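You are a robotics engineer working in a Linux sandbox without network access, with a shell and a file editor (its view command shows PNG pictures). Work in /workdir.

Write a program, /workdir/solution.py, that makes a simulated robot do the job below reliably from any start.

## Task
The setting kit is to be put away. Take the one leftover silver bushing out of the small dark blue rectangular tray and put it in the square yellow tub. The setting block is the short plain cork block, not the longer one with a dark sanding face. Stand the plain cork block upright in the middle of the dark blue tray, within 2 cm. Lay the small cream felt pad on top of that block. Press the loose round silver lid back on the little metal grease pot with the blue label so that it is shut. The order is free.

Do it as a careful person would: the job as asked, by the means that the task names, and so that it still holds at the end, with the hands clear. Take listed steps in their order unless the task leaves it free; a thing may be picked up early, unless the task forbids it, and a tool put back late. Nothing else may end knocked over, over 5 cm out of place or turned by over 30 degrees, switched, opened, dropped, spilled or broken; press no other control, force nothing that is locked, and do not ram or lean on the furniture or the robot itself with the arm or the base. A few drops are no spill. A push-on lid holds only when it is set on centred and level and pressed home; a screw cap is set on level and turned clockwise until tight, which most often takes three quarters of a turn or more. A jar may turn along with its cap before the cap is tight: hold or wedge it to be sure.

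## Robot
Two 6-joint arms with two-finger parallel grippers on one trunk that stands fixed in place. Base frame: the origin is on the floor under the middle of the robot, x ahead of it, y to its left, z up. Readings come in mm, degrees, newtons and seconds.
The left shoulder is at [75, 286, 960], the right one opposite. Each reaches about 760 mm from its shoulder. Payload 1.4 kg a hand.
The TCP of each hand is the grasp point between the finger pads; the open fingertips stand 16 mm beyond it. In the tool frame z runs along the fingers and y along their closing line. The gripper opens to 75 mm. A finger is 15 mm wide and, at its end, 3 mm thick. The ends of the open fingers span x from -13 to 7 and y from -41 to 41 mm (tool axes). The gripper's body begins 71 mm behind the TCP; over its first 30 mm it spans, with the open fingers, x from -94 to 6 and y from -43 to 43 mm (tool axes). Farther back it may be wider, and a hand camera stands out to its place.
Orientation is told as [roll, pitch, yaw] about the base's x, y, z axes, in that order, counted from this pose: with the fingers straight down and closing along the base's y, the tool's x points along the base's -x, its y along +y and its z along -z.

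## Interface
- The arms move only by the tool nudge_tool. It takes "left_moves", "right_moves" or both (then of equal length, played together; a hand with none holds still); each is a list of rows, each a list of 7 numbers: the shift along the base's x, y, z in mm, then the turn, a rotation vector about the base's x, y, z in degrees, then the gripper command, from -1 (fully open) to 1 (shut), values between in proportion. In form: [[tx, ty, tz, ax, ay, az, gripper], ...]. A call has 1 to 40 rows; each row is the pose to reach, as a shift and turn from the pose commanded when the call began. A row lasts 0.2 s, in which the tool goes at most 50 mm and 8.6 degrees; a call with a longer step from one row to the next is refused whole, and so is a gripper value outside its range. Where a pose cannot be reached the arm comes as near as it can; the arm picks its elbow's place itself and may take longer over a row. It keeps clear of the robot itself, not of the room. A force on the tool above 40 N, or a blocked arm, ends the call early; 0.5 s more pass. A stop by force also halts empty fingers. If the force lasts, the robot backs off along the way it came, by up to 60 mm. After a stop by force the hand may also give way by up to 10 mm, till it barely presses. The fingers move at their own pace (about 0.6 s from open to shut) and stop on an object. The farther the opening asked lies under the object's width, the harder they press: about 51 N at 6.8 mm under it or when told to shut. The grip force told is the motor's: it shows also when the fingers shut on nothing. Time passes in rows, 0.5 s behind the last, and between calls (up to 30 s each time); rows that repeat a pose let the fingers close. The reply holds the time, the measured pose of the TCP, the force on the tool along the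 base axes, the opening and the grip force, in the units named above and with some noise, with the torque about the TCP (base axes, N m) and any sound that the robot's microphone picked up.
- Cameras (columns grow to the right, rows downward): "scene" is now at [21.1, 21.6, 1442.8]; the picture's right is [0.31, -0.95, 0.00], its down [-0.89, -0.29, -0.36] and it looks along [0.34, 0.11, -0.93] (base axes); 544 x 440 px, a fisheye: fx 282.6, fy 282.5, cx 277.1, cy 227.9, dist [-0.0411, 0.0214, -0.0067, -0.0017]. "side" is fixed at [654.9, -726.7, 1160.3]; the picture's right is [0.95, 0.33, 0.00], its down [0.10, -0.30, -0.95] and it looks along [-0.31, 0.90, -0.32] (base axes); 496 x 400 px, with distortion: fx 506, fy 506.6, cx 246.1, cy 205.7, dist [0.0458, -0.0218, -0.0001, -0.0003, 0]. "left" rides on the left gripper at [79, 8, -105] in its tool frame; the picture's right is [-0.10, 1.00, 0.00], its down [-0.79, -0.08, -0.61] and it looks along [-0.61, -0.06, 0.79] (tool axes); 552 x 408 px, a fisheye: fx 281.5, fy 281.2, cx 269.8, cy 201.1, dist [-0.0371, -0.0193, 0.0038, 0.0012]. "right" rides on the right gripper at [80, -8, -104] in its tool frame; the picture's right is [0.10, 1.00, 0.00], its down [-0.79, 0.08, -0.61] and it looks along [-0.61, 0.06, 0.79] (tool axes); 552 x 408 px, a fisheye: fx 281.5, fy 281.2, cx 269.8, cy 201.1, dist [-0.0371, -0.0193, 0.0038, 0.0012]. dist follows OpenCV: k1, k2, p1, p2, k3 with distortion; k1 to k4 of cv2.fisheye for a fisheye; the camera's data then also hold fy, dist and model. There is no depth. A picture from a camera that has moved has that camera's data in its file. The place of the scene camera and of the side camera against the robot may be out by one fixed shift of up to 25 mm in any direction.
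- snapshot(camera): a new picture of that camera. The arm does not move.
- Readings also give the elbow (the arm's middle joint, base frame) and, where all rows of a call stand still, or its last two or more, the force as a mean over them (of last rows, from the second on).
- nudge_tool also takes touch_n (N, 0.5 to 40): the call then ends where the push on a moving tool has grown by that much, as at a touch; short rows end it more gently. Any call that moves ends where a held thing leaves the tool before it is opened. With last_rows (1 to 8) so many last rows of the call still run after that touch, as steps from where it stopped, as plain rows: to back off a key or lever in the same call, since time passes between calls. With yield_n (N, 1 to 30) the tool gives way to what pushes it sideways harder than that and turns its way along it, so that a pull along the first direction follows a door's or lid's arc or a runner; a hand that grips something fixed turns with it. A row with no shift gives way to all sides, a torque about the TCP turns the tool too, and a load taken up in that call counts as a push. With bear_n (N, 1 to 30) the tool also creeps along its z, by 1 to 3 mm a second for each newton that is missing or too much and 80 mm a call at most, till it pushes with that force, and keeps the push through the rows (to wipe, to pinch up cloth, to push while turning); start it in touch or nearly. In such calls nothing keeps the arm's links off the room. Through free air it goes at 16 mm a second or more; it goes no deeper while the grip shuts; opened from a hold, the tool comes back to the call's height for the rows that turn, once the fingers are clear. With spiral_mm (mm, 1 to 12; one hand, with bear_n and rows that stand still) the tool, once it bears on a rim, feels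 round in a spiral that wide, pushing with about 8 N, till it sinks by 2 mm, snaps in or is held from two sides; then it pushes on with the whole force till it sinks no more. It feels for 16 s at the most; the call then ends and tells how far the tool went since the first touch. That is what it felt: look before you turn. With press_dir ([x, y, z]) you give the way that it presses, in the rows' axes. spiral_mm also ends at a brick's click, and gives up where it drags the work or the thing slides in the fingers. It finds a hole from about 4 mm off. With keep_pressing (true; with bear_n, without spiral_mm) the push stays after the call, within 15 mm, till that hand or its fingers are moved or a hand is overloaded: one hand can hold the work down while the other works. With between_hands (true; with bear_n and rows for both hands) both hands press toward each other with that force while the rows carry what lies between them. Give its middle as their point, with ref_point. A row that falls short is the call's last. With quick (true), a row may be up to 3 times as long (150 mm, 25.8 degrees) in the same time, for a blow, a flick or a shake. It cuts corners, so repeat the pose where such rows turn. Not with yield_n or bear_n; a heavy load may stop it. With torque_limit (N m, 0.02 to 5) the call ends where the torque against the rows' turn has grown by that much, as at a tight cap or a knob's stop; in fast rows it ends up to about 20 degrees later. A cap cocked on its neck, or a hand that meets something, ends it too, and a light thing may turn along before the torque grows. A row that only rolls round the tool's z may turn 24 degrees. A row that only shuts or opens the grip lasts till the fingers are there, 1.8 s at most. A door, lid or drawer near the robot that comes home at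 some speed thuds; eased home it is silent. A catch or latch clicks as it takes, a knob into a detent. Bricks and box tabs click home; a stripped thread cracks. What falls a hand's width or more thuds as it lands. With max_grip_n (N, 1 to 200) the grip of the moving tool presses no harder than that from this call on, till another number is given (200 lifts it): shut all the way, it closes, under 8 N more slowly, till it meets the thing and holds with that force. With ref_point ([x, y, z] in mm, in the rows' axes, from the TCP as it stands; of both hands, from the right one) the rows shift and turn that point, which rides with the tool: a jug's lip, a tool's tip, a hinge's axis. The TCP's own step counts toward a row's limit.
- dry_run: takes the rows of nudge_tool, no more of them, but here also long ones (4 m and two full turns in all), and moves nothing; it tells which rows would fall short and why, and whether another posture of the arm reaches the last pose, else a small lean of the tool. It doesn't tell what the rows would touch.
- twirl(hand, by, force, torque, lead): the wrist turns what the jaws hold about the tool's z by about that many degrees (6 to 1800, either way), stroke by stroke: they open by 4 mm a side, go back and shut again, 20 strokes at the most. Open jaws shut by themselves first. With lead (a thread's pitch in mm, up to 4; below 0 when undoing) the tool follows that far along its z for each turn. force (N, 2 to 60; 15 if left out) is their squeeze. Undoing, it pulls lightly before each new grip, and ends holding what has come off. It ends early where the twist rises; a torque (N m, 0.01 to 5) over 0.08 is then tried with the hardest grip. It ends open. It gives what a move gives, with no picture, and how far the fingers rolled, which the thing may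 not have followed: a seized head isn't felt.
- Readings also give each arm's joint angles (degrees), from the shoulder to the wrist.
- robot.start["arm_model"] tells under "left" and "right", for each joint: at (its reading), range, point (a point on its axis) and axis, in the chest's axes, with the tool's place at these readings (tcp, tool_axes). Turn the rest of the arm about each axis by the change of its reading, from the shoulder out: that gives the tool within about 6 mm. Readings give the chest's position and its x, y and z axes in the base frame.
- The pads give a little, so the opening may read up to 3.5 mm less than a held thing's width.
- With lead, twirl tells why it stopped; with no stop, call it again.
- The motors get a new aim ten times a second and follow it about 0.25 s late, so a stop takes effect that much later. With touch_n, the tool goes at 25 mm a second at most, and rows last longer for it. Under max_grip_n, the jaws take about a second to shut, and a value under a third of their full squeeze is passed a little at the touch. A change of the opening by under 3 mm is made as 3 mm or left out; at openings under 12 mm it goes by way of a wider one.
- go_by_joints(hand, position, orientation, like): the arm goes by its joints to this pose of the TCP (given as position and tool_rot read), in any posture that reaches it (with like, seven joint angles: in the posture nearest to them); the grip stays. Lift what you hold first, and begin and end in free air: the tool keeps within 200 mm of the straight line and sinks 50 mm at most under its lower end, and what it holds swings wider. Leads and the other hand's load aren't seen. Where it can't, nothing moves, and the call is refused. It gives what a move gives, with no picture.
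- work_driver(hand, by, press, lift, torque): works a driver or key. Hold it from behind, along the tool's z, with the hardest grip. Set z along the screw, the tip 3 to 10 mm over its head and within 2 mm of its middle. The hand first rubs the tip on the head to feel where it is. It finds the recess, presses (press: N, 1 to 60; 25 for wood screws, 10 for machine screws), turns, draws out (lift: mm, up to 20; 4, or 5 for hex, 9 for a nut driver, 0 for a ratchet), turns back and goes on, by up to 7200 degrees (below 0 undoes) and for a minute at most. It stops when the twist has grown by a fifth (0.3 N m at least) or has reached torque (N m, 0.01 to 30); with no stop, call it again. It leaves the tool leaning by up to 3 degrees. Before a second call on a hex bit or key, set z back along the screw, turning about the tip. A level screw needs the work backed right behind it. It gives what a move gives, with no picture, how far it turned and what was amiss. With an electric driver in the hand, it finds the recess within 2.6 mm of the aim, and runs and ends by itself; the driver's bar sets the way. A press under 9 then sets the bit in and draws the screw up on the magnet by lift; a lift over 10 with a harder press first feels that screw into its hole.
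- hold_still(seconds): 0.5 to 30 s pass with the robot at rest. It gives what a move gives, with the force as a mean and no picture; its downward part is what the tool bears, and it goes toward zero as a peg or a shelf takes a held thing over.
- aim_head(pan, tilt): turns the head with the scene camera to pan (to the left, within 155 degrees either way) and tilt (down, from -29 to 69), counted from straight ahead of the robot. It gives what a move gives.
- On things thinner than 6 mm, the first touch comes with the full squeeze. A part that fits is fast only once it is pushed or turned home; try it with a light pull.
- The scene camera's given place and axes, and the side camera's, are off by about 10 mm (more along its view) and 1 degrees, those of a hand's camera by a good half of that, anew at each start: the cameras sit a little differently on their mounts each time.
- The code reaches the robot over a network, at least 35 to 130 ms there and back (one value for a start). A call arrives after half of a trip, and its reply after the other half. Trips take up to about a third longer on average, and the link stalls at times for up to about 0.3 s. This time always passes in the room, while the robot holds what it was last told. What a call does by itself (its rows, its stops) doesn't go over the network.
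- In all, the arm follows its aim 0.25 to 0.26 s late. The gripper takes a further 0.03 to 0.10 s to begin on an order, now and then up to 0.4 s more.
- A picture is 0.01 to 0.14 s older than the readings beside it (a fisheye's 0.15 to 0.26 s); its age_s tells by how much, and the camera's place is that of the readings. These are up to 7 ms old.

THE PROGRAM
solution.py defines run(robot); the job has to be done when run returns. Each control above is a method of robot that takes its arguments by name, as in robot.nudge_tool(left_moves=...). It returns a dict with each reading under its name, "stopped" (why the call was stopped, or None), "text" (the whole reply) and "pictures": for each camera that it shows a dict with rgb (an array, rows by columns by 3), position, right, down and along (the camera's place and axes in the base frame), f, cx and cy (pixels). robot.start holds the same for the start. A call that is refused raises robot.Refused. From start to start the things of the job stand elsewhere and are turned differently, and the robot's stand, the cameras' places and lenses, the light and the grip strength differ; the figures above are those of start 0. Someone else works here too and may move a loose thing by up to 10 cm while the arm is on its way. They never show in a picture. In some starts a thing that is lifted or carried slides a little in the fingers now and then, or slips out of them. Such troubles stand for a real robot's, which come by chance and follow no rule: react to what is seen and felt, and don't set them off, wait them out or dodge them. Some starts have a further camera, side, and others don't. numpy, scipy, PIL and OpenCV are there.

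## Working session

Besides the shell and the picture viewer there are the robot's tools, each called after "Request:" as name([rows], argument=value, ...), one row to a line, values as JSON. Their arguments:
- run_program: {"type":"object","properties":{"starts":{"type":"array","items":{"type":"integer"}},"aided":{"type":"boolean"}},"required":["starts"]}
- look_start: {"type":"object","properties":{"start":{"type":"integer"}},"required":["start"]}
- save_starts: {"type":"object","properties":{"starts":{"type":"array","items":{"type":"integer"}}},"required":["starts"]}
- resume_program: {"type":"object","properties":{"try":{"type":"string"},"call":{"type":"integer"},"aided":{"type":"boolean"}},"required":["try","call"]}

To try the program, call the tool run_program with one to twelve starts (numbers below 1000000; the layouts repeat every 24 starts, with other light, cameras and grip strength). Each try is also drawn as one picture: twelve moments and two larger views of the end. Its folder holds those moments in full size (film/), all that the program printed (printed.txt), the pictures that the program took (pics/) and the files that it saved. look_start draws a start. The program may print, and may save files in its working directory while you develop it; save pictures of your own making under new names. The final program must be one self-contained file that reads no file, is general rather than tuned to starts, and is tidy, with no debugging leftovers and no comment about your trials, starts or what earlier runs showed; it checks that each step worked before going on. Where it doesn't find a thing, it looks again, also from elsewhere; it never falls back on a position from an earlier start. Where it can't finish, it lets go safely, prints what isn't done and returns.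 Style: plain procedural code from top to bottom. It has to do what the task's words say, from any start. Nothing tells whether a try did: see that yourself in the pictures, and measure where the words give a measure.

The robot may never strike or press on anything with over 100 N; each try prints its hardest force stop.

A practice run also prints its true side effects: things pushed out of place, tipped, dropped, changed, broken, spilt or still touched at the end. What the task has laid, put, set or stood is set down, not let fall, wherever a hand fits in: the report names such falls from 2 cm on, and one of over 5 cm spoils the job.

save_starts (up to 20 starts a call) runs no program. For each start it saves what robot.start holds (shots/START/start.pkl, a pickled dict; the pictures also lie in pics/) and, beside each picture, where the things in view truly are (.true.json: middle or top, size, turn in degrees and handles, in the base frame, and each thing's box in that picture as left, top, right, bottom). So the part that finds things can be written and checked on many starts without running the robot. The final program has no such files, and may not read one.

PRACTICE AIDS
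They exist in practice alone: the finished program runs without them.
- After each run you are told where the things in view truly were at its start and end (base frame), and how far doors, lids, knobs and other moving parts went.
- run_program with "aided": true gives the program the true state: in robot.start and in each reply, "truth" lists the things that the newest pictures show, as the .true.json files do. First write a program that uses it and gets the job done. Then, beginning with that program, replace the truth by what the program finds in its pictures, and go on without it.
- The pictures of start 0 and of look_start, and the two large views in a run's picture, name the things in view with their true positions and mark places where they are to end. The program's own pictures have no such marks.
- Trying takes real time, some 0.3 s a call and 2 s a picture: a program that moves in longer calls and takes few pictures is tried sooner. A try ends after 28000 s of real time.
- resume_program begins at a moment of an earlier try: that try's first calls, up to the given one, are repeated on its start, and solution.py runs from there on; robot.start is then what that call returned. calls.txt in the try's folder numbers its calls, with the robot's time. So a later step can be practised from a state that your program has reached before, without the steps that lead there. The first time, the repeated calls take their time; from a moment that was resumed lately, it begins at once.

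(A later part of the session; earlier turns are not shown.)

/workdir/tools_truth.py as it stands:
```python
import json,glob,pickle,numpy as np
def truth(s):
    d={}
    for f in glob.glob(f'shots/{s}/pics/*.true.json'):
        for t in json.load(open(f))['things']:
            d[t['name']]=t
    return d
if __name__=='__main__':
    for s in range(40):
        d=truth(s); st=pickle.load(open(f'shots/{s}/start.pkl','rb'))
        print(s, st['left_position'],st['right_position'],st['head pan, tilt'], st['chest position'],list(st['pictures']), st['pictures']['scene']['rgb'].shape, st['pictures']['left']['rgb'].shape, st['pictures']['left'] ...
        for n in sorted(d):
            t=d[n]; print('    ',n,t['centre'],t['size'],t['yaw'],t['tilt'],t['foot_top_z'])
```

```bash
cd /workdir; ls; ls runs; cat src/a_geo.py
```

```text
ba.py
chk1.py
crops.py
feat1.py
fing.pkl
fing.py
fitm.py
geo.py
kin.py
lib.py
mk.sh
mont.py
pics
prep.py
rect1.py
runs
shots
solution.py
src
start0
stats1.py
stiff.py
t_cal.py
tools_truth.py
truecams.pkl
003_start0
004_start12
004_start15
004_start2
"""Put the setting kit away: lid on the pot, bushing into the tub, block into the tray, pad on the block.

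The arms' readings are off by centimetres and degrees, so each hand camera is first calibrated
against its own fingers and against the grain of the bench. Things are found by fitting their
outlines to the pictures. Poses are 4 x 4 matrices in the base frame, in mm.
"""
import cv2
import numpy as np
from scipy.spatial.transform import Rotation

BENCH_Z = 760.0
UP = np.array([0.0, 0.0, 1.0])
FINGERS_DOWN = np.diag([-1.0, 1.0, -1.0])
JOINTS = [0, 1, 3, 4, 5, 6]

# A finger in tool axes, from its tip up: z, x of its front edge, its thickness, the set-back of its inner face.
FINGER = np.array([[16, -4.7, 2.5, 0], [8, -12.3, 4.1, 0], [0, -19.1, 5.4, 0], [-8, -26.8, 7.2, 0.7],
                   [-16, -33.8, 9.3, 1.1], [-26, -43.3, 13.9, 1.8], [-36, -53, 18, 2.4], [-46, -70, 23, 3],
                   [-54, -96, 27, 3], [-71, -96, 29, 3]])
FINGER_BACK = 7.0
FINGERTIP = np.array([1.2, 0.0, 16.0])

# Each thing's length, width, height and corner radius. Its frame lies in the middle of its foot, x along its length.
SIZES = {"tray": (90, 62, 19, 5), "tub": (66, 66, 70, 11), "block": (50, 32, 45, 3), "pad": (63, 39, 4, 1),
         "sanding block": (71, 41, 26, 3), "pot": (31, 31, 33, 15.5), "lid": (38, 38, 9.5, 19),
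         "bushing": (13, 13, 14, 6.5)}
TRAY_FLOOR = 8.0


# ---------------------------------------------------------------- geometry

def frame(position, axes=np.eye(3)):
    pose = np.eye(4)
    pose[:3, :3], pose[:3, 3] = axes, position
    return pose


def turn(axis, degrees):
    return Rotation.from_euler(axis, degrees, degrees=True).as_matrix()


def carried(pose, points):
    return np.asarray(points, float) @ pose[:3, :3].T + pose[:3, 3]


def shifted(pose, shift):
    return frame(pose[:3, 3] + shift, pose[:3, :3])


def stepped(pose, step):
    """The pose turned about its own origin by step[:3] (radians) and shifted by step[3:]."""
    return frame(pose[:3, 3] + step[3:], Rotation.from_rotvec(step[:3]).as_matrix() @ pose[:3, :3])


def step_between(start, goal):
    return np.r_[Rotation.from_matrix(goal[:3, :3] @ start[:3, :3].T).as_rotvec(), goal[:3, 3] - start[:3, 3]]


def yaw_of(pose):
    return np.degrees(np.arctan2(pose[1, 0], pose[0, 0]))


def apart(one, other):
    return np.linalg.norm(one[:2, 3] - other[:2, 3])


def skew(vectors):
    return np.cross(np.eye(3), vectors[:, None, :])


def ring(length, width, radius, z, count=32):
    """Points round a rectangle with rounded corners, at height z."""
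    angle = (np.arange(count) + 0.5) * 2 * np.pi / count
    c, s = np.cos(angle), np.sin(angle)
    return np.c_[np.sign(c) * (length / 2 - radius) + radius * c, np.sign(s) * (width / 2 - radius) + radius * s,
                 np.full(count, float(z))]


def solid(name):
    length, width, height, radius = SIZES[name]
    return np.vstack([ring(length, width, radius, 0), ring(length, width, radius, height)])


def forward(arm, joints):
    """The tool's pose as read at these joint angles, and each joint's turn and shift of it per radian."""
    model, pose, axes, points = arm["model"], frame(arm["chest"]), [], []
    for j in JOINTS:
        axis, point = np.array(model["axis"][j]) / np.linalg.norm(model["axis"][j]), np.array(model["point"][j])
        axes.append(pose[:3, :3] @ axis)
        points.append(carried(pose, point))
        spin = cv2.Rodrigues(axis * np.radians(joints[j] - model["at"][j]))[0]
        pose = pose @ frame(point - spin @ point, spin)
    pose = pose @ frame(model["tcp"], Rotation.from_matrix(np.array(model["tool_axes"]).T).as_matrix())
    return pose, np.c_[axes, np.cross(axes, pose[:3, 3] - points)].T


def inverse(arm, goal, joints):
    """Joint angles for a pose, from a first guess, and the degrees to spare to the nearest end (below 0: none)."""
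    joints, scale = np.array(joints, float), np.array([200, 200, 200, 1, 1, 1])
    for _ in range(25):
        pose, rates = forward(arm, joints)
        miss, rates = step_between(pose, goal) * scale, rates * scale[:, None]
        if np.linalg.norm(miss) < 0.1:
            ends = np.array(arm["model"]["range"])[JOINTS]
            return joints, np.min(np.minimum(joints[JOINTS] - ends[:, 0], ends[:, 1] - joints[JOINTS]))
        change = np.degrees(np.linalg.solve(rates.T @ rates + 25 * np.eye(6), rates.T @ miss))
        joints[JOINTS] += change * min(1, 25 / np.abs(change).max())
    return joints, -99.0
```

```bash
cd /workdir; cat src/b_see.py
```

```text
# ---------------------------------------------------------------- pictures

def project(view, points):
    """Pixels of base-frame points in a fisheye view."""
    lens, local = view["lens"], (points - view["pose"][:3, 3]) @ view["pose"][:3, :3]
    off = np.hypot(local[..., 0], local[..., 1]) + 1e-9
    angle = np.arctan2(off, local[..., 2])
    spread = angle * np.polyval([*lens["dist"][::-1], 1], np.minimum(angle, 1.5) ** 2) / off
    return np.stack([lens["f"] * spread * local[..., 0] + lens["cx"],
                     lens["fy"] * spread * local[..., 1] + lens["cy"]], -1)


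def sample(image, pixels):
    flat = np.float32(pixels).reshape(-1, pixels.shape[-2], 2)
    values = cv2.remap(image, flat[..., 0], flat[..., 1], cv2.INTER_LINEAR)
    return values.reshape(pixels.shape[:-1] + image.shape[2:])


def blur(image, sigma):
    return cv2.GaussianBlur(image, (0, 0), sigma)


def view_of(picture):
    """A picture at even exposure, as brightness (0 for the wood), green share and blue share."""
    rgb = blur(np.float32(picture["rgb"]) / 255, 0.6)
    red, green, blue = blur(rgb, 1.5)[::3, ::3].reshape(-1, 3).T
    wood = (red > 1.25 * green) & (red > 1.7 * blue) & (red > 0.05)
    level = np.percentile(green[wood], 60) if wood.sum() > 50 else 0.4
    light = np.where(rgb < 0.04045, rgb / 12.92, ((rgb + 0.055) / 1.055) ** 2.4)
    light *= 0.133 / ((level + 0.055) / 1.055) ** 2.4
    rgb = np.where(light < 0.00313, light * 12.92, 1.055 * light ** (1 / 2.4) - 0.055)
    total = rgb.sum(-1) + 0.16
    colour = np.dstack([np.log(total / 1.42), (rgb[..., 1] - rgb[..., 0]) / total, (rgb[..., 2] - rgb[..., 0]) / total])
    rows, columns = np.indices(total.shape)
    free = np.hypot(columns - picture["cx"], rows - picture["cy"]) < 0.96 * picture["f"]
    free[:3] = free[-3:] = False
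    axes = Rotation.from_matrix(np.array([picture["right"], picture["down"], picture["along"]]).T).as_matrix()
    return {"colour": np.float32(colour), "free": np.float32(free), "pose": frame(picture["position"], axes),
            "lens": {key: picture[key] for key in ("f", "fy", "cx", "cy", "dist")}}


def hide(view, points):
    """Marks what lies behind the convex body with these points as not seen."""
    hull = cv2.convexHull(np.int32(np.round(project(view, points))))
    cv2.fillConvexPoly(view["free"], hull, 0)
    cv2.polylines(view["free"], [hull], True, 0, 7)


def finger_edges(opening, heights):
    """For each finger its outer back edge, inner front edge and outer front edge, in tool axes."""
    front, thick, gap = (np.interp(-heights, -FINGER[:, 0], FINGER[:, i]) for i in (1, 2, 3))
    back = np.full(len(heights), FINGER_BACK)
    return [[np.c_[x, side * (opening / 2 + y), heights] for x, y in ((back, thick), (front, gap), (front, thick))]
            for side in (-1, 1)]


def hide_hand(view, tool, opening):
    for edges in finger_edges(opening, np.linspace(16, -66, 20)):
        hide(view, carried(tool, np.vstack(edges)))
    view["free"][int(project(view, carried(tool, [-50, 0, -34]))[1]):] = 0


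# ---------------------------------------------------------------- outlines of things

def outline(name, pose, eye):
    """Points on the edges of a thing that show from the eye, and the edges' directions there."""
    eye = carried(np.linalg.inv(pose), eye)
    if name == "fingers":
        lines = [line for edges in finger_edges(75, np.arange(14, -32, -2.0)) for line in edges[:2]]
        lines += [np.c_[np.full(5, FINGER_BACK), side * np.linspace(37.9, 39.3, 5), np.full(5, 16)] for side in (-1, 1)]
    elif name == "lid":
        lines = [ring(2 * LID_R, 2 * LID_R, LID_R, LID_Z, 48)]
    elif name in ("pot", "shut pot", "bushing"):
        rings = {"pot": [(POT_R, POT_Z, 180), (LAB_R, LAB_LO, 70), (LAB_R, LAB_HI, 70)],
                 "shut pot": [(LID_R, LID_Z + 26, 180), (LAB_R, LAB_LO, 70)],
                 "bushing": [(BUSH_R, BUSH_Z, 180), (FL_R, FL_Z, 110)]}[name]
        lines = []
        for radius, z, arc in rings:
            angle = np.arctan2(eye[1], eye[0]) + np.radians(np.arange(-arc + 4, arc, 8))
            lines.append(np.c_[radius * np.cos(angle), radius * np.sin(angle), np.full(len(angle), z)])
    else:
        corners = solid(name)
        rays = corners - eye
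        flat = np.float32(100 * rays[:, :2] / np.maximum(-rays[:, 2:], 1))
        order = cv2.convexHull(flat, returnPoints=False)[:, 0]
        loop = corners[np.r_[order, order[0]]]
        along = np.r_[0, np.cumsum(np.linalg.norm(np.diff(flat[np.r_[order, order[0]]], axis=0), axis=1))]
        at = (np.arange(64) + 0.5) / 64 * along[-1]
        points, ahead = (np.stack([np.interp(a, along, axis) for axis in loop.T], 1) for a in (at, at + 0.01))
        return carried(pose, points), (ahead - points) @ pose[:3, :3].T
    return carried(pose, np.vstack(lines)), np.vstack([np.gradient(line, axis=0) for line in lines]) @ pose[:3, :3].T


def edge_pixels(view, name, pose):
    """The outline's points, their pixels, their normals in the picture and the pixels' change per mm."""
    points, directions = outline(name, pose, view["pose"][:3, 3])
    pixels = project(view, points)
    rates = np.stack([project(view, points + axis) - project(view, points - axis) for axis in 0.5 * np.eye(3)], -1)
    along = np.einsum("nij,nj->ni", rates, directions)
    return points, pixels, along[:, ::-1] * [1, -1] / (np.linalg.norm(along, axis=1, keepdims=True) + 1e-9), rates


def edge_strength(view, pixels, normals, reach):
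    change = sample(view["colour"], pixels + reach * normals) - sample(view["colour"], pixels - reach * normals)
    return np.sqrt(change ** 2 @ np.float32([0.12 ** 2, 1, 1]))


def edge_support(view, pixels, normals, reach):
    """The share of the visible outline that lies on an edge, and the share that is visible."""
    free = sample(view["free"], pixels)
    strength = np.clip((edge_strength(view, pixels, normals, reach) - 0.02) / 0.06, 0, 1)
    return (strength * free).sum(-1) / np.maximum(free.sum(-1), 0.35 * free.shape[-1]), free.mean(-1)


def coarse_fit(view, name, pose, shifts, yaws):
    """The best of the poses that these shifts and turns about the upright give."""
    best, best_support = pose, -1
    for yaw in yaws:
        turned = frame(pose[:3, 3], turn("z", yaw) @ pose[:3, :3])
        _, pixels, normals, rates = edge_pixels(view, name, turned)
        moved = pixels + (rates @ shifts.T).transpose(2, 0, 1)
        support = edge_support(view, moved, normals, 1.5)[0] + edge_support(view, moved, normals, 3)[0]
        if support.max() > best_support:
            best, best_support = shifted(turned, shifts[support.argmax()]), support.max()
    return best


def fine_fit(view, name, pose, spread, reach=5):
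    """Draws the outline onto the nearest edges. spread tells how far the pose may turn (degrees) and shift."""
    start, stiffness = pose, 1 / (np.r_[np.radians(spread[:3]), spread[3:]] + 1e-5) ** 2
    for width in (reach, reach, reach * 0.7, 3, 2.5, 2, 2):
        points, pixels, normals, rates = edge_pixels(view, name, pose)
        offsets = np.arange(-width, width + 0.01, 0.25)
        strength = edge_strength(view, pixels + offsets[:, None, None] * normals, normals, 1)
        peak = (strength * (1 - 0.4 * (offsets[:, None] / width) ** 2)).argmax(0)
        near = np.exp(-(offsets[:, None] - offsets[peak]) ** 2 / 1.5) * strength ** 4 + 1e-16
        miss = offsets @ near / near.sum(0)
        weight = np.clip(strength.max(0) / 0.06, 0, 1) ** 2 * sample(view["free"], pixels) / (1 + (3 * miss / width) ** 2)
        across = np.einsum("ni,nij->nj", normals, rates)
        slopes = np.c_[np.cross(points - pose[:3, 3], across), across]
        pose = stepped(pose, np.linalg.solve(slopes.T * weight @ slopes + np.diag(stiffness),
                                             slopes.T @ (weight * miss) + stiffness * step_between(pose, start)))
    _, pixels, normals, _ = edge_pixels(view, name, pose)
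    support, shown = edge_support(view, pixels, normals, 1.5)
    return {"pose": pose, "support": support, "shown": shown, "miss": np.average(np.abs(miss), weights=weight + 1e-9)}


def grid(reach, step, axes=2):
    line = np.arange(-reach, reach + 0.01, step)
    return np.stack(np.meshgrid(line, line, line if axes == 3 else [0.0]), -1).reshape(-1, 3)


LID_R, LID_Z, POT_R, POT_Z, LAB_R, LAB_LO, LAB_HI, BUSH_R, BUSH_Z, FL_R, FL_Z = 17.5, 8.5, 14.5, 33, 15.5, 3, 22, 4, 14, 6.5, 1
```

```bash
cd /workdir; cat src/c_cal.py; cat t_cal.py; cat mk.sh; cat solution.py
```

```text
# ---------------------------------------------------------------- where the hands truly are

BENCH = np.float32(np.stack(np.meshgrid(np.arange(220, 820), np.arange(-560, 480), [BENCH_Z], indexing="ij"), -1)[:, :, 0])


def read_pose(reading, hand):
    return frame(reading[hand + "_position"], turn("xyz", reading[hand + "_tool_rot"]) @ FINGERS_DOWN)


def camera_mount(view, tool):
    """The camera's true pose in tool axes, from the open fingers in its picture, and how well they fit."""
    local = dict(view, pose=np.linalg.inv(tool) @ view["pose"])
    fingers = coarse_fit(local, "fingers", np.eye(4), grid(16, 2, 3), [0])
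    fingers = coarse_fit(local, "fingers", fingers, grid(5, 1, 3), [0])
    fit = fine_fit(local, "fingers", fingers, [0.4, 0.4, 0.4, 8, 8, 8])
    return np.linalg.inv(fit["pose"]) @ local["pose"], fit["support"]


def error_terms(arm, joints, tool):
    """How joint offsets, sag and a wrong mount would each turn and shift the camera in this posture."""
    rates = forward(arm, joints)[1]
    lever = (tool @ arm["mount"])[:3, 3] - tool[:3, 3]
    twists = np.vstack([rates[:3], rates[3:] + np.cross(rates[:3].T, lever).T]) * np.radians(1)
    mount = np.kron(np.diag([np.radians(0.4), 2.0]), tool[:3, :3])
    return {"joints": np.array(joints), "twists": twists,
            "terms": np.c_[twists * [0.7, 0.7, 1, 4, 2.5, 2.5], twists * np.abs(rates[5]) / 600, mount,
                           [0, 0, 0, 0, 0, 4]]}


def kinship(one, other):
    """The prior covariance between the camera's errors in two postures."""
    near = np.exp(-np.sum((one["joints"] - other["joints"]) ** 2) / (2 * 35 ** 2))
    shared = one["terms"] @ other["terms"].T + 0.3 ** 2 * near * one["twists"] @ other["twists"].T
    if one is other:
        shared += 0.12 ** 2 * one["twists"] @ one["twists"].T + np.diag([0.001] * 3 + [0.3] * 3) ** 2
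    return shared


def true_pose(arm, joints, tool):
    """Where the tool truly is when it is read at this pose and these joint angles."""
    here = error_terms(arm, joints, tool)
    error = sum((kinship(here, view) @ view["pull"] for view in arm["views"]), np.zeros(6))
    return stepped(tool @ arm["mount"], error) @ np.linalg.inv(arm["mount"])


def bench_pixels(view):
    coarse = np.float32(project(view, BENCH[::4, ::4]))
    return cv2.warpAffine(coarse, np.array([[4.0, 0, 0], [0, 4.0, 0]]), BENCH.shape[1::-1], borderMode=cv2.BORDER_REPLICATE)


def flatten_grain(view):
    """Lays the bare wood of a view out flat, one pixel to the mm, and keeps only its grain."""
    bright, green, blue = cv2.split(blur(view["colour"], 1))
    wood = np.float32((green < -0.07) & (blue < -0.12) & (green - blue < 0.22) & (bright > -0.9)) * view["free"]
    pixels, eye = bench_pixels(view), view["pose"][:3, 3]
    wood = np.float32(sample(cv2.erode(wood, np.ones((5, 5))), pixels) > 0.99)
    wood *= (BENCH[..., 0] - eye[0]) ** 2 + (BENCH[..., 1] - eye[1]) ** 2 < (1.9 * (eye[2] - BENCH_Z)) ** 2
    bright = sample(view["colour"][..., 0].copy(), pixels) * wood
    fine, broad = (blur(bright, sigma) / (blur(wood, sigma) + 1e-4) for sigma in (1, 5))
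    view.update(grain=np.clip(fine - broad, -0.15, 0.15) * wood, wood=wood > 0, laid=view["pose"])


def match_grain(one, other, reach):
    """Patches of grain found in both views: their rays in the first, and weighted cross axes in the second."""
    (rx, ry), hx, hy, rays, crosses = reach, 24, 14, [], []
    shared = cv2.blur(np.float32(one["wood"] & other["wood"]), (2 * hy + 1, 2 * hx + 1))
    for i in range(hx + rx, len(BENCH) - hx - rx, hx):
        for j in range(hy + ry, BENCH.shape[1] - hy - ry, 2 * hy):
            patch = one["grain"][i - hx:i + hx + 1, j - hy:j + hy + 1]
            if shared[i, j] < 0.85 or patch.std() < 0.008:
                continue
            area = other["grain"][i - hx - rx:i + hx + rx + 1, j - hy - ry:j + hy + ry + 1]
            likeness = cv2.matchTemplate(area, patch, cv2.TM_CCOEFF_NORMED)
            u, v = np.unravel_index(likeness.argmax(), likeness.shape)
            if likeness[u, v] < 0.75 or not (2 <= u <= 2 * rx - 2 and 2 <= v <= 2 * ry - 2):
                continue
            rows, steps = likeness[u - 2:u + 3], np.arange(-2, 3)
            top = rows[:, v - 1:v + 2].argmax(1) + v - 1
            left, middle, right = (rows[steps + 2, top + k] for k in (-1, 0, 1))
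            bend = np.maximum(2 * middle - left - right, 1e-4)
            side = (right - left) / (2 * bend)
            crest, course = np.polyfit(steps, middle + bend * side ** 2 / 2, 2), np.polyfit(steps, top + side, 1)
            if crest[0] > -1e-5:
                continue
            ahead, noise = np.clip(-crest[1] / (2 * crest[0]), -2, 2), (1.01 - middle[2]) / 30
            sx, sy = np.sqrt(noise / (-2 * crest[0]) + 0.1), np.sqrt(noise / bend[2] + 0.01)
            ray = BENCH[i, j] + [u + ahead - rx, np.polyval(course, ahead) - ry, 0] - other["laid"][:3, 3]
            cross = np.array([[1 / sx, 0], [-course[0] / sy, 1 / sy]]) @ np.c_[np.eye(2), -ray[:2] / ray[2]]
            rays.append((BENCH[i, j] - one["laid"][:3, 3]) @ one["laid"][:3, :3])
            crosses.append(cross @ other["laid"][:3, :3] * np.linalg.norm(ray))
    return np.array(rays), np.array(crosses)


def adjust(arm):
    """Finds the errors of all the hand's views that best fit the grain matches and the prior."""
    views = arm["views"]
    prior = np.linalg.inv(arm["kinship"])
    errors = np.concatenate([view["error"] for view in views])
    for tolerance in (16, 8, 4, 2, 2, 2):
        normal, slope = prior.copy(), -prior @ errors
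        for (a, b), (rays, crosses) in arm["matches"].items():
            first, second = views[a]["pose"], views[b]["pose"]
            reach = rays @ first[:3, :3].T
            reach *= (BENCH_Z - first[2, 3]) / reach[:, 2:]
            sight = first[:3, 3] + reach - second[:3, 3]
            length = np.linalg.norm(sight, axis=1)[:, None, None]
            across = crosses @ second[:3, :3].T / length
            miss = across @ sight[..., None]
            across -= miss * sight[:, None] / length ** 2
            slide = across @ (np.eye(3) - (reach / reach[:, 2:])[..., None] * UP)
            rates = np.concatenate([-slide @ skew(reach), slide, across @ skew(sight), -across], 2).reshape(-1, 12)
            weight = np.repeat(1 / (3 + 3 * np.sum(miss ** 2, (1, 2)) / tolerance ** 2), 2)
            both = np.r_[6 * a:6 * a + 6, 6 * b:6 * b + 6]
            normal[np.ix_(both, both)] += rates.T * weight @ rates
            slope[both] -= rates.T @ (weight * miss.ravel())
        errors += np.linalg.solve(normal, slope)
        for view, error, pull in zip(views, errors.reshape(-1, 6), (prior @ errors).reshape(-1, 6)):
            view.update(error=error.copy(), pull=pull, pose=stepped(view["as read"], error))


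def register(arm, view, joints, tool):
    """Adds a hand camera's view to the arm's calibration, which gives the view its true pose."""
    views, count = arm["views"], len(arm["views"])
    view.update(error_terms(arm, joints, tool), pose=true_pose(arm, joints, tool) @ arm["mount"])
    view["as read"] = tool @ arm["mount"]
    view["error"] = step_between(view["as read"], view["pose"])
    views.append(view)
    row = np.hstack([kinship(view, other) for other in views])
    arm["kinship"] = np.block([[arm["kinship"], row[:, :-6].T], [row]])
    for reach in ((16, 14), (8, 4)) if count < 6 else ((8, 6),):
        flatten_grain(view)
        overlaps = [np.sum(other["wood"][::4, ::4] & view["wood"][::4, ::4]) for other in views[:-1]]
        ranked = [i for i in np.argsort(overlaps)[::-1] if overlaps[i] > 300]
        for i in {*ranked[:2], *ranked[2::3][:2], *([count - 1] if count - 1 in ranked else [])}:
            if np.abs(step_between(views[i]["laid"], views[i]["pose"]) * [250, 250, 250, 1, 1, 1]).max() > 1.5:
                flatten_grain(views[i])
            rays, crosses = match_grain(views[i], view, reach)
            if len(rays) > 3:
                arm["matches"][i, count] = rays, crosses
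        adjust(arm)


def new_arm(start, hand):
    return {"hand": hand, "model": start["arm_model"][hand], "chest": np.array(start["chest position"]),
            "views": [], "matches": {}, "kinship": np.zeros((0, 0)), "mount": None}


import pickle,sys,time,numpy as np
from lib import *
from tools_truth import truth
np.set_printoptions(precision=2,suppress=True,linewidth=200)
NM={'tray':'bit tray','tub':'parts tub','block':'plain cork block','pad':'felt pad','pot':'grease pot','lid':'lid','bushing':'tuner bushing','sanding block':'sanding block'}
def tpose(T,n):
    t=T[NM[n]];return frame([*t['centre'][:2],t['foot_top_z'][0]],turn('z',t['yaw']+(90 if n=='block' else 0)))
if __name__=='__main__':
  for run in map(int,sys.argv[1:]):
    L=pickle.load(open(f'runs/004_start{run}/log.pkl','rb'));T=truth(run);out={}
    for h in('right','left'):
        arm=new_arm(L[0][1],h);S=[]
        for t,r,_ in L:
            if 'left_position' in r: last=r
            if t==h: S.append((view_of(r['pictures'][h]),last))
        t0=time.time()
        ms=[camera_mount(v,read_pose(r,h)) for v,r in S[::3]]
        nom=np.linalg.inv(read_pose(S[0][1],h))@S[0][0]['pose']
        st=np.array([step_between(nom,m) for m,_ in ms]);print(run,h,np.median(st,0)*[57,57,57,1,1,1],st.std(0)*[57,57,57,1,1,1],np.array([s for _,s in ms]),(time.time()-t0)/9)
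        arm['mount']=stepped(nom,np.median(st,0));t0=time.time();pe=[]
        for v,r in S:
            tool=read_pose(r,h);hide_hand(v,v['pose']@np.linalg.inv(arm['mount']),75)
            pred=true_pose(arm,r[h+'_joint angles'],tool)
            register(arm,v,r[h+'_joint angles'],tool);v['pred']=pred;v['first']=v['pose']@np.linalg.inv(arm['mount'])
        print('  time',(time.time()-t0)/27)
        f=lambda k:np.array([step_between(v[k],v['pose']@np.linalg.inv(arm['mount']))*[57,57,57,1,1,1] for v in arm['views']])
        print('  first-vs-final',*f('first')[[1,2,4,8,16]])
        d=np.array([step_between(v['pred'],v['first'])*[57,57,57,1,1,1] for v in arm['views']]);print('  pred rms',np.sqrt((d[6:]**2).mean(0)),np.abs(d[6:]).max(0))
        for n in('tray','tub','block','pad','pot','lid','bushing'):
            R=[]
            for v in arm['views']:
                p=tpose(T,n);u=edge_pixels(v,n,p)[1]
                if sample(v['free'],u).mean()<.8 or np.linalg.norm(v['pose'][:3,3]-p[:3,3])>(380 if n!='bushing' else 300): continue
                p2=coarse_fit(v,n,p,grid(12,1.5),[0]);ft=fine_fit(v,n,p2,[0,0,10,10,10,0])
                R.append(np.r_[step_between(p,ft['pose'])[[3,4,2]]*[1,1,57],ft['support'],ft['miss']]);v.setdefault('fits',{})[n]=ft
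            if len(R)>1: R=np.array(R);print('  ',n,len(R),np.median(R,0),R.std(0),R[:,3].min())
        for v in arm['views']: v.pop('grain');v.pop('wood')
        out[h]=arm
    pickle.dump(out,open(f'/tmp/cal{run}.pkl','wb'))
#!/bin/bash
cd /workdir; cat src/[a-w]_*.py > lib.py
import numpy as np, pickle
from scipy.spatial.transform import Rotation as Rot
D=np.diag([-1.,1,-1])
def fk(m,q):
    R=np.eye(3);t=np.zeros(3);ax=[];pt=[]
    for i in range(7):
        a=np.array(m['axis'][i]);p=np.array(m['point'][i])
        if np.linalg.norm(a)<.5: continue
        a=a/np.linalg.norm(a)
        ax.append(R@a);pt.append(R@p+t)
        Ri=Rot.from_rotvec(a*np.radians(q[i]-m['at'][i])).as_matrix()
        t=t+R@(p-Ri@p);R=R@Ri
    P=R@np.array(m['tcp'])+t;A=R@np.array(m['tool_axes']).T
    return P+[0,0,960],A,np.array([np.r_[np.cross(a,P-p),a*200] for a,p in zip(ax,pt)]).T
IDX=[0,1,3,4,5,6]
def ik(m,P,A,q=None):
    q=np.array(m['at'] if q is None else q,float)
    for _ in range(60):
        p,a,J=fk(m,q)
        e=np.r_[P-p,200*Rot.from_matrix(A@a.T).as_rotvec()]
        if np.linalg.norm(e)<.05: break
        dq=np.degrees(np.linalg.solve(J.T@J+25*np.eye(6),J.T@e))
        q[IDX]+=dq*min(1,15/np.abs(dq).max())
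    r=np.array(m['range'])[IDX]
    return q,np.linalg.norm(e),np.min(np.minimum(q[IDX]-r[:,0],r[:,1]-q[IDX]))

def run(robot):
    log=[]
    st=robot.start
    M=st['arm_model']
    cmd={h:[np.array(st[h+'_position'],float),Rot.from_euler('xyz',st[h+'_tool_rot'],degrees=True),-1.0] for h in('left','right')}
    def note(r,tag):
        log.append((tag,r,{h:(cmd[h][0].copy(),cmd[h][1].as_matrix()) for h in cmd}))
        return r
    note(st,'start')
    def move(targets,still=1,**kw):
        n=1
        for h,(p,R,g) in targets.items():
            n=max(n,int(np.ceil(np.linalg.norm(np.array(p)-cmd[h][0])/35)),int(np.ceil(np.degrees((R*cmd[h][1].inv()).magnitude())/8)))
        args={}
        for h,(p,R,g) in targets.items():
            d=np.array(p)-cmd[h][0];w=np.degrees((R*cmd[h][1].inv()).as_rotvec())
            args[h+'_moves']=[[*map(float,d*min(i,n)/n),*map(float,w*min(i,n)/n),g] for i in range(1,n+1+still)]
            cmd[h]=[np.array(p,float),R,g]
        r=robot.nudge_tool(**args,**kw)
        if 'reach' in r['text'] or r['stopped']: print(r['text'])
        return note(r,'move')
    O=lambda yaw,lean:Rot.from_euler('z',yaw,degrees=True)*Rot.from_euler('y',-lean,degrees=True)
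    move({'left':([280,400,1000],O(0,0),-1),'right':([280,-400,1000],O(0,0),-1)})
    note(robot.aim_head(pan=0,tilt=58),'head')
    note(robot.snapshot(camera='scene'),'scene')
    rng=np.random.default_rng(int(st['left_position'][1]*10))
    for h,sg in(('right',-1),('left',1)):
        k=0
        while k<9:
            p=np.array([rng.uniform(330,560),sg*rng.uniform(-20,300),rng.uniform(890,930)])
            az=np.degrees(np.arctan2(p[1]-sg*300,p[0]-60))
            R=O(az+rng.uniform(-75,75),rng.uniform(0,20))
            ok=True
            for f in np.linspace(0,1,6):
                Ri=Rot.from_rotvec(f*(R*cmd[h][1].inv()).as_rotvec())*cmd[h][1]
                q,e,mg=ik(M[h],cmd[h][0]*(1-f)+p*f,Ri.as_matrix()@D)
                if e>1 or mg<2: ok=False
            if not ok or mg<8: continue
            k+=1
            for d in ([0,0,0],[0,0,-25],[rng.uniform(-20,20),rng.uniform(-20,20),-10]):
                move({h:(p+d,R,-1)})
                note(robot.snapshot(camera=h),h)
        move({h:([380,sg*250,900],O(0,0),-1)})
        for ax in range(3):
            for s in (1,1,1,1,2,2,-2,-2,-2,-2,-4,-4,4,4):
                p=cmd[h][0].copy();p[ax]+=s
                r=move({h:(p,O(0,0),-1)})
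                print(h,ax,s,np.round(np.array(r[h+'_position'])-p,1),r[h+'_tool_rot'],r[h+'_ft_force'])
        for g in (-1,-0.5,0,0.5,1):
            move({h:([380,sg*250,900],O(0,0),g)},still=4)
            note(robot.snapshot(camera=h),f'{h} grip')
        move({h:([280,400*sg,1000],O(0,0),-1)})
    pickle.dump(log,open('log.pkl','wb'))
```

View /workdir/start0/pics/000_scene.png

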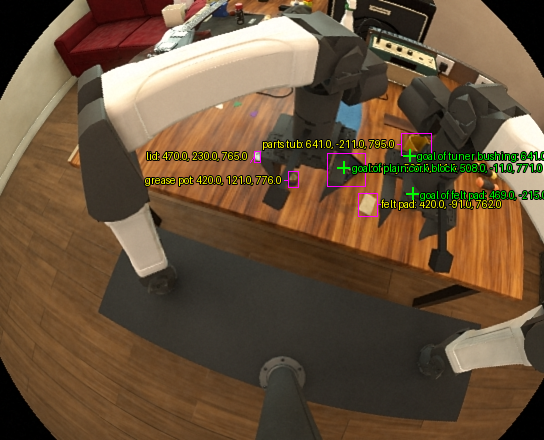

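```bash
cd /workdir; ls runs/003_start0/pics | head -50; cat tools_truth.py; cat mont.py; python3 -c "
from tools_truth import truth
import json
T=truth(0)
for k,v in T.items(): print(k,v)
"
```

```text
000_left.json
000_left.png
000_right.json
000_right.png
000_scene.json
000_scene.png
000_side.json
000_side.png
003_scene.json
003_scene.png
005_right.json
005_right.png
007_right.json
007_right.png
009_right.json
009_right.png
013_right.json
013_right.png
015_right.json
015_right.png
017_right.json
017_right.png
021_right.json
021_right.png
023_right.json
023_right.png
025_right.json
025_right.png
028_right.json
028_right.png
031_right.json
031_right.png
033_right.json
033_right.png
038_right.json
038_right.png
040_right.json
040_right.png
042_right.json
042_right.png
044_right.json
044_right.png
047_left.json
047_left.png
049_left.json
049_left.png
051_left.json
051_left.png
054_left.json
054_left.png
import json,glob,pickle,numpy as np
def truth(s):
    d={}
    for f in glob.glob(f'shots/{s}/pics/*.true.json'):
        for t in json.load(open(f))['things']:
            d[t['name']]=t
    return d
if __name__=='__main__':
    for s in range(40):
        d=truth(s); st=pickle.load(open(f'shots/{s}/start.pkl','rb'))
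        print(s, st['left_position'],st['right_position'],st['head pan, tilt'], st['chest position'],list(st['pictures']), st['pictures']['scene']['rgb'].shape, st['pictures']['left']['rgb'].shape, st['pictures']['left']['f'])
        for n in sorted(d):
            t=d[n]; print('    ',n,t['centre'],t['size'],t['yaw'],t['tilt'],t['foot_top_z'])
import pickle,sys,numpy as np,cv2
def mont(starts,cams,out,scale=1.0,cols=3):
    ims=[]
    for s in starts:
        st=pickle.load(open(f'shots/{s}/start.pkl','rb'))
        for c in cams:
            im=st['pictures'][c]['rgb'][:,:,::-1].copy()
            im=cv2.resize(im,(int(552*scale),int(420*scale)),interpolation=cv2.INTER_CUBIC)
            cv2.putText(im,f'{s} {c}',(5,15),0,0.5,(0,255,0),1)
            ims.append(im)
    while len(ims)%cols: ims.append(ims[0]*0)
    cv2.imwrite(out,np.vstack([np.hstack(ims[i:i+cols]) for i in range(0,len(ims),cols)]))
if __name__=='__main__':
    mont([1,2,3],['scene','right','side'],'/tmp/m1.png')
    mont([5,7,13,20,21,26,12,4,18],['scene'],'/tmp/m2.png')
tuner bushing {'name': 'tuner bushing', 'centre': [498.0, -19.0, 775.0], 'size': [13.0, 13.0, 14.0], 'yaw': 31.0, 'tilt': 0, 'foot_top_z': [768.0, 782.0]}
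parts tub {'name': 'parts tub', 'centre': [641.0, -211.0, 795.0], 'size': [66.0, 66.0, 70.0], 'yaw': 121.0, 'tilt': 0, 'foot_top_z': [760.0, 830.0]}
plain cork block {'name': 'plain cork block', 'centre': [469.0, -215.0, 782.0], 'size': [32.0, 50.0, 45.0], 'yaw': -32.0, 'tilt': 0, 'foot_top_z': [760.0, 805.0], 'box': [111, 208, 144, 244]}
bit tray {'name': 'bit tray', 'centre': [508.0, -11.0, 769.0], 'size': [90.0, 62.0, 19.0], 'yaw': -31.0, 'tilt': 0, 'foot_top_z': [760.0, 779.0], 'box': [214, 202, 264, 253]}
felt pad {'name': 'felt pad', 'centre': [420.0, -91.0, 762.0], 'size': [63.0, 39.0, 4.0], 'yaw': -6.0, 'tilt': 0, 'foot_top_z': [760.0, 764.0], 'box': [169, 173, 194, 205]}
grease pot {'name': 'grease pot', 'centre': [420.0, 121.0, 776.0], 'size': [31.0, 31.0, 33.0], 'yaw': 113.0, 'tilt': 0, 'foot_top_z': [760.0, 793.0], 'box': [304, 167, 327, 197]}
lid {'name': 'lid', 'centre': [470.0, 230.0, 765.0], 'size': [38.0, 38.0, 10.0], 'yaw': -90.0, 'tilt': 0, 'foot_top_z': [760.0, 769.0], 'box': [371, 187, 388, 204]}
```

```bash
cd /workdir; ls runs/003_start0/pics/*.png | tr '\n' ' '; python3 -c "
import cv2,glob,numpy as np
fs=sorted(glob.glob('runs/003_start0/pics/0*_right.png')+glob.glob('runs/003_start0/pics/0*_left.png'))
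fs=[f for f in fs if '000_' not in f]
sel=fs[::2][:12]
ims=[cv2.putText(cv2.imread(f),f[-13:],(5,15),0,.5,(0,255,0)) for f in sel]
while len(ims)%3: ims.append(ims[0]*0)
cv2.imwrite('/tmp/m.png',np.vstack([np.hstack(ims[i:i+3]) for i in range(0,len(ims),3)]))
"
```

```text
runs/003_start0/pics/000_left.png runs/003_start0/pics/000_right.png runs/003_start0/pics/000_scene.png runs/003_start0/pics/000_side.png runs/003_start0/pics/003_scene.png runs/003_start0/pics/005_right.png runs/003_start0/pics/007_right.png runs/003_start0/pics/009_right.png runs/003_start0/pics/013_right.png runs/003_start0/pics/015_right.png runs/003_start0/pics/017_right.png runs/003_start0/pics/021_right.png runs/003_start0/pics/023_right.png runs/003_start0/pics/025_right.png runs/003_start0/pics/028_right.png runs/003_start0/pics/031_right.png runs/003_start0/pics/033_right.png runs/003_start0/pics/038_right.png runs/003_start0/pics/040_right.png runs/003_start0/pics/042_right.png runs/003_start0/pics/044_right.png runs/003_start0/pics/047_left.png runs/003_start0/pics/049_left.png runs/003_start0/pics/051_left.png runs/003_start0/pics/054_left.png runs/003_start0/pics/057_left.png runs/003_start0/pics/059_left.png runs/003_start0/pics/064_left.png runs/003_start0/pics/066_left.png runs/003_start0/pics/068_left.png runs/003_start0/pics/070_left.png 
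```

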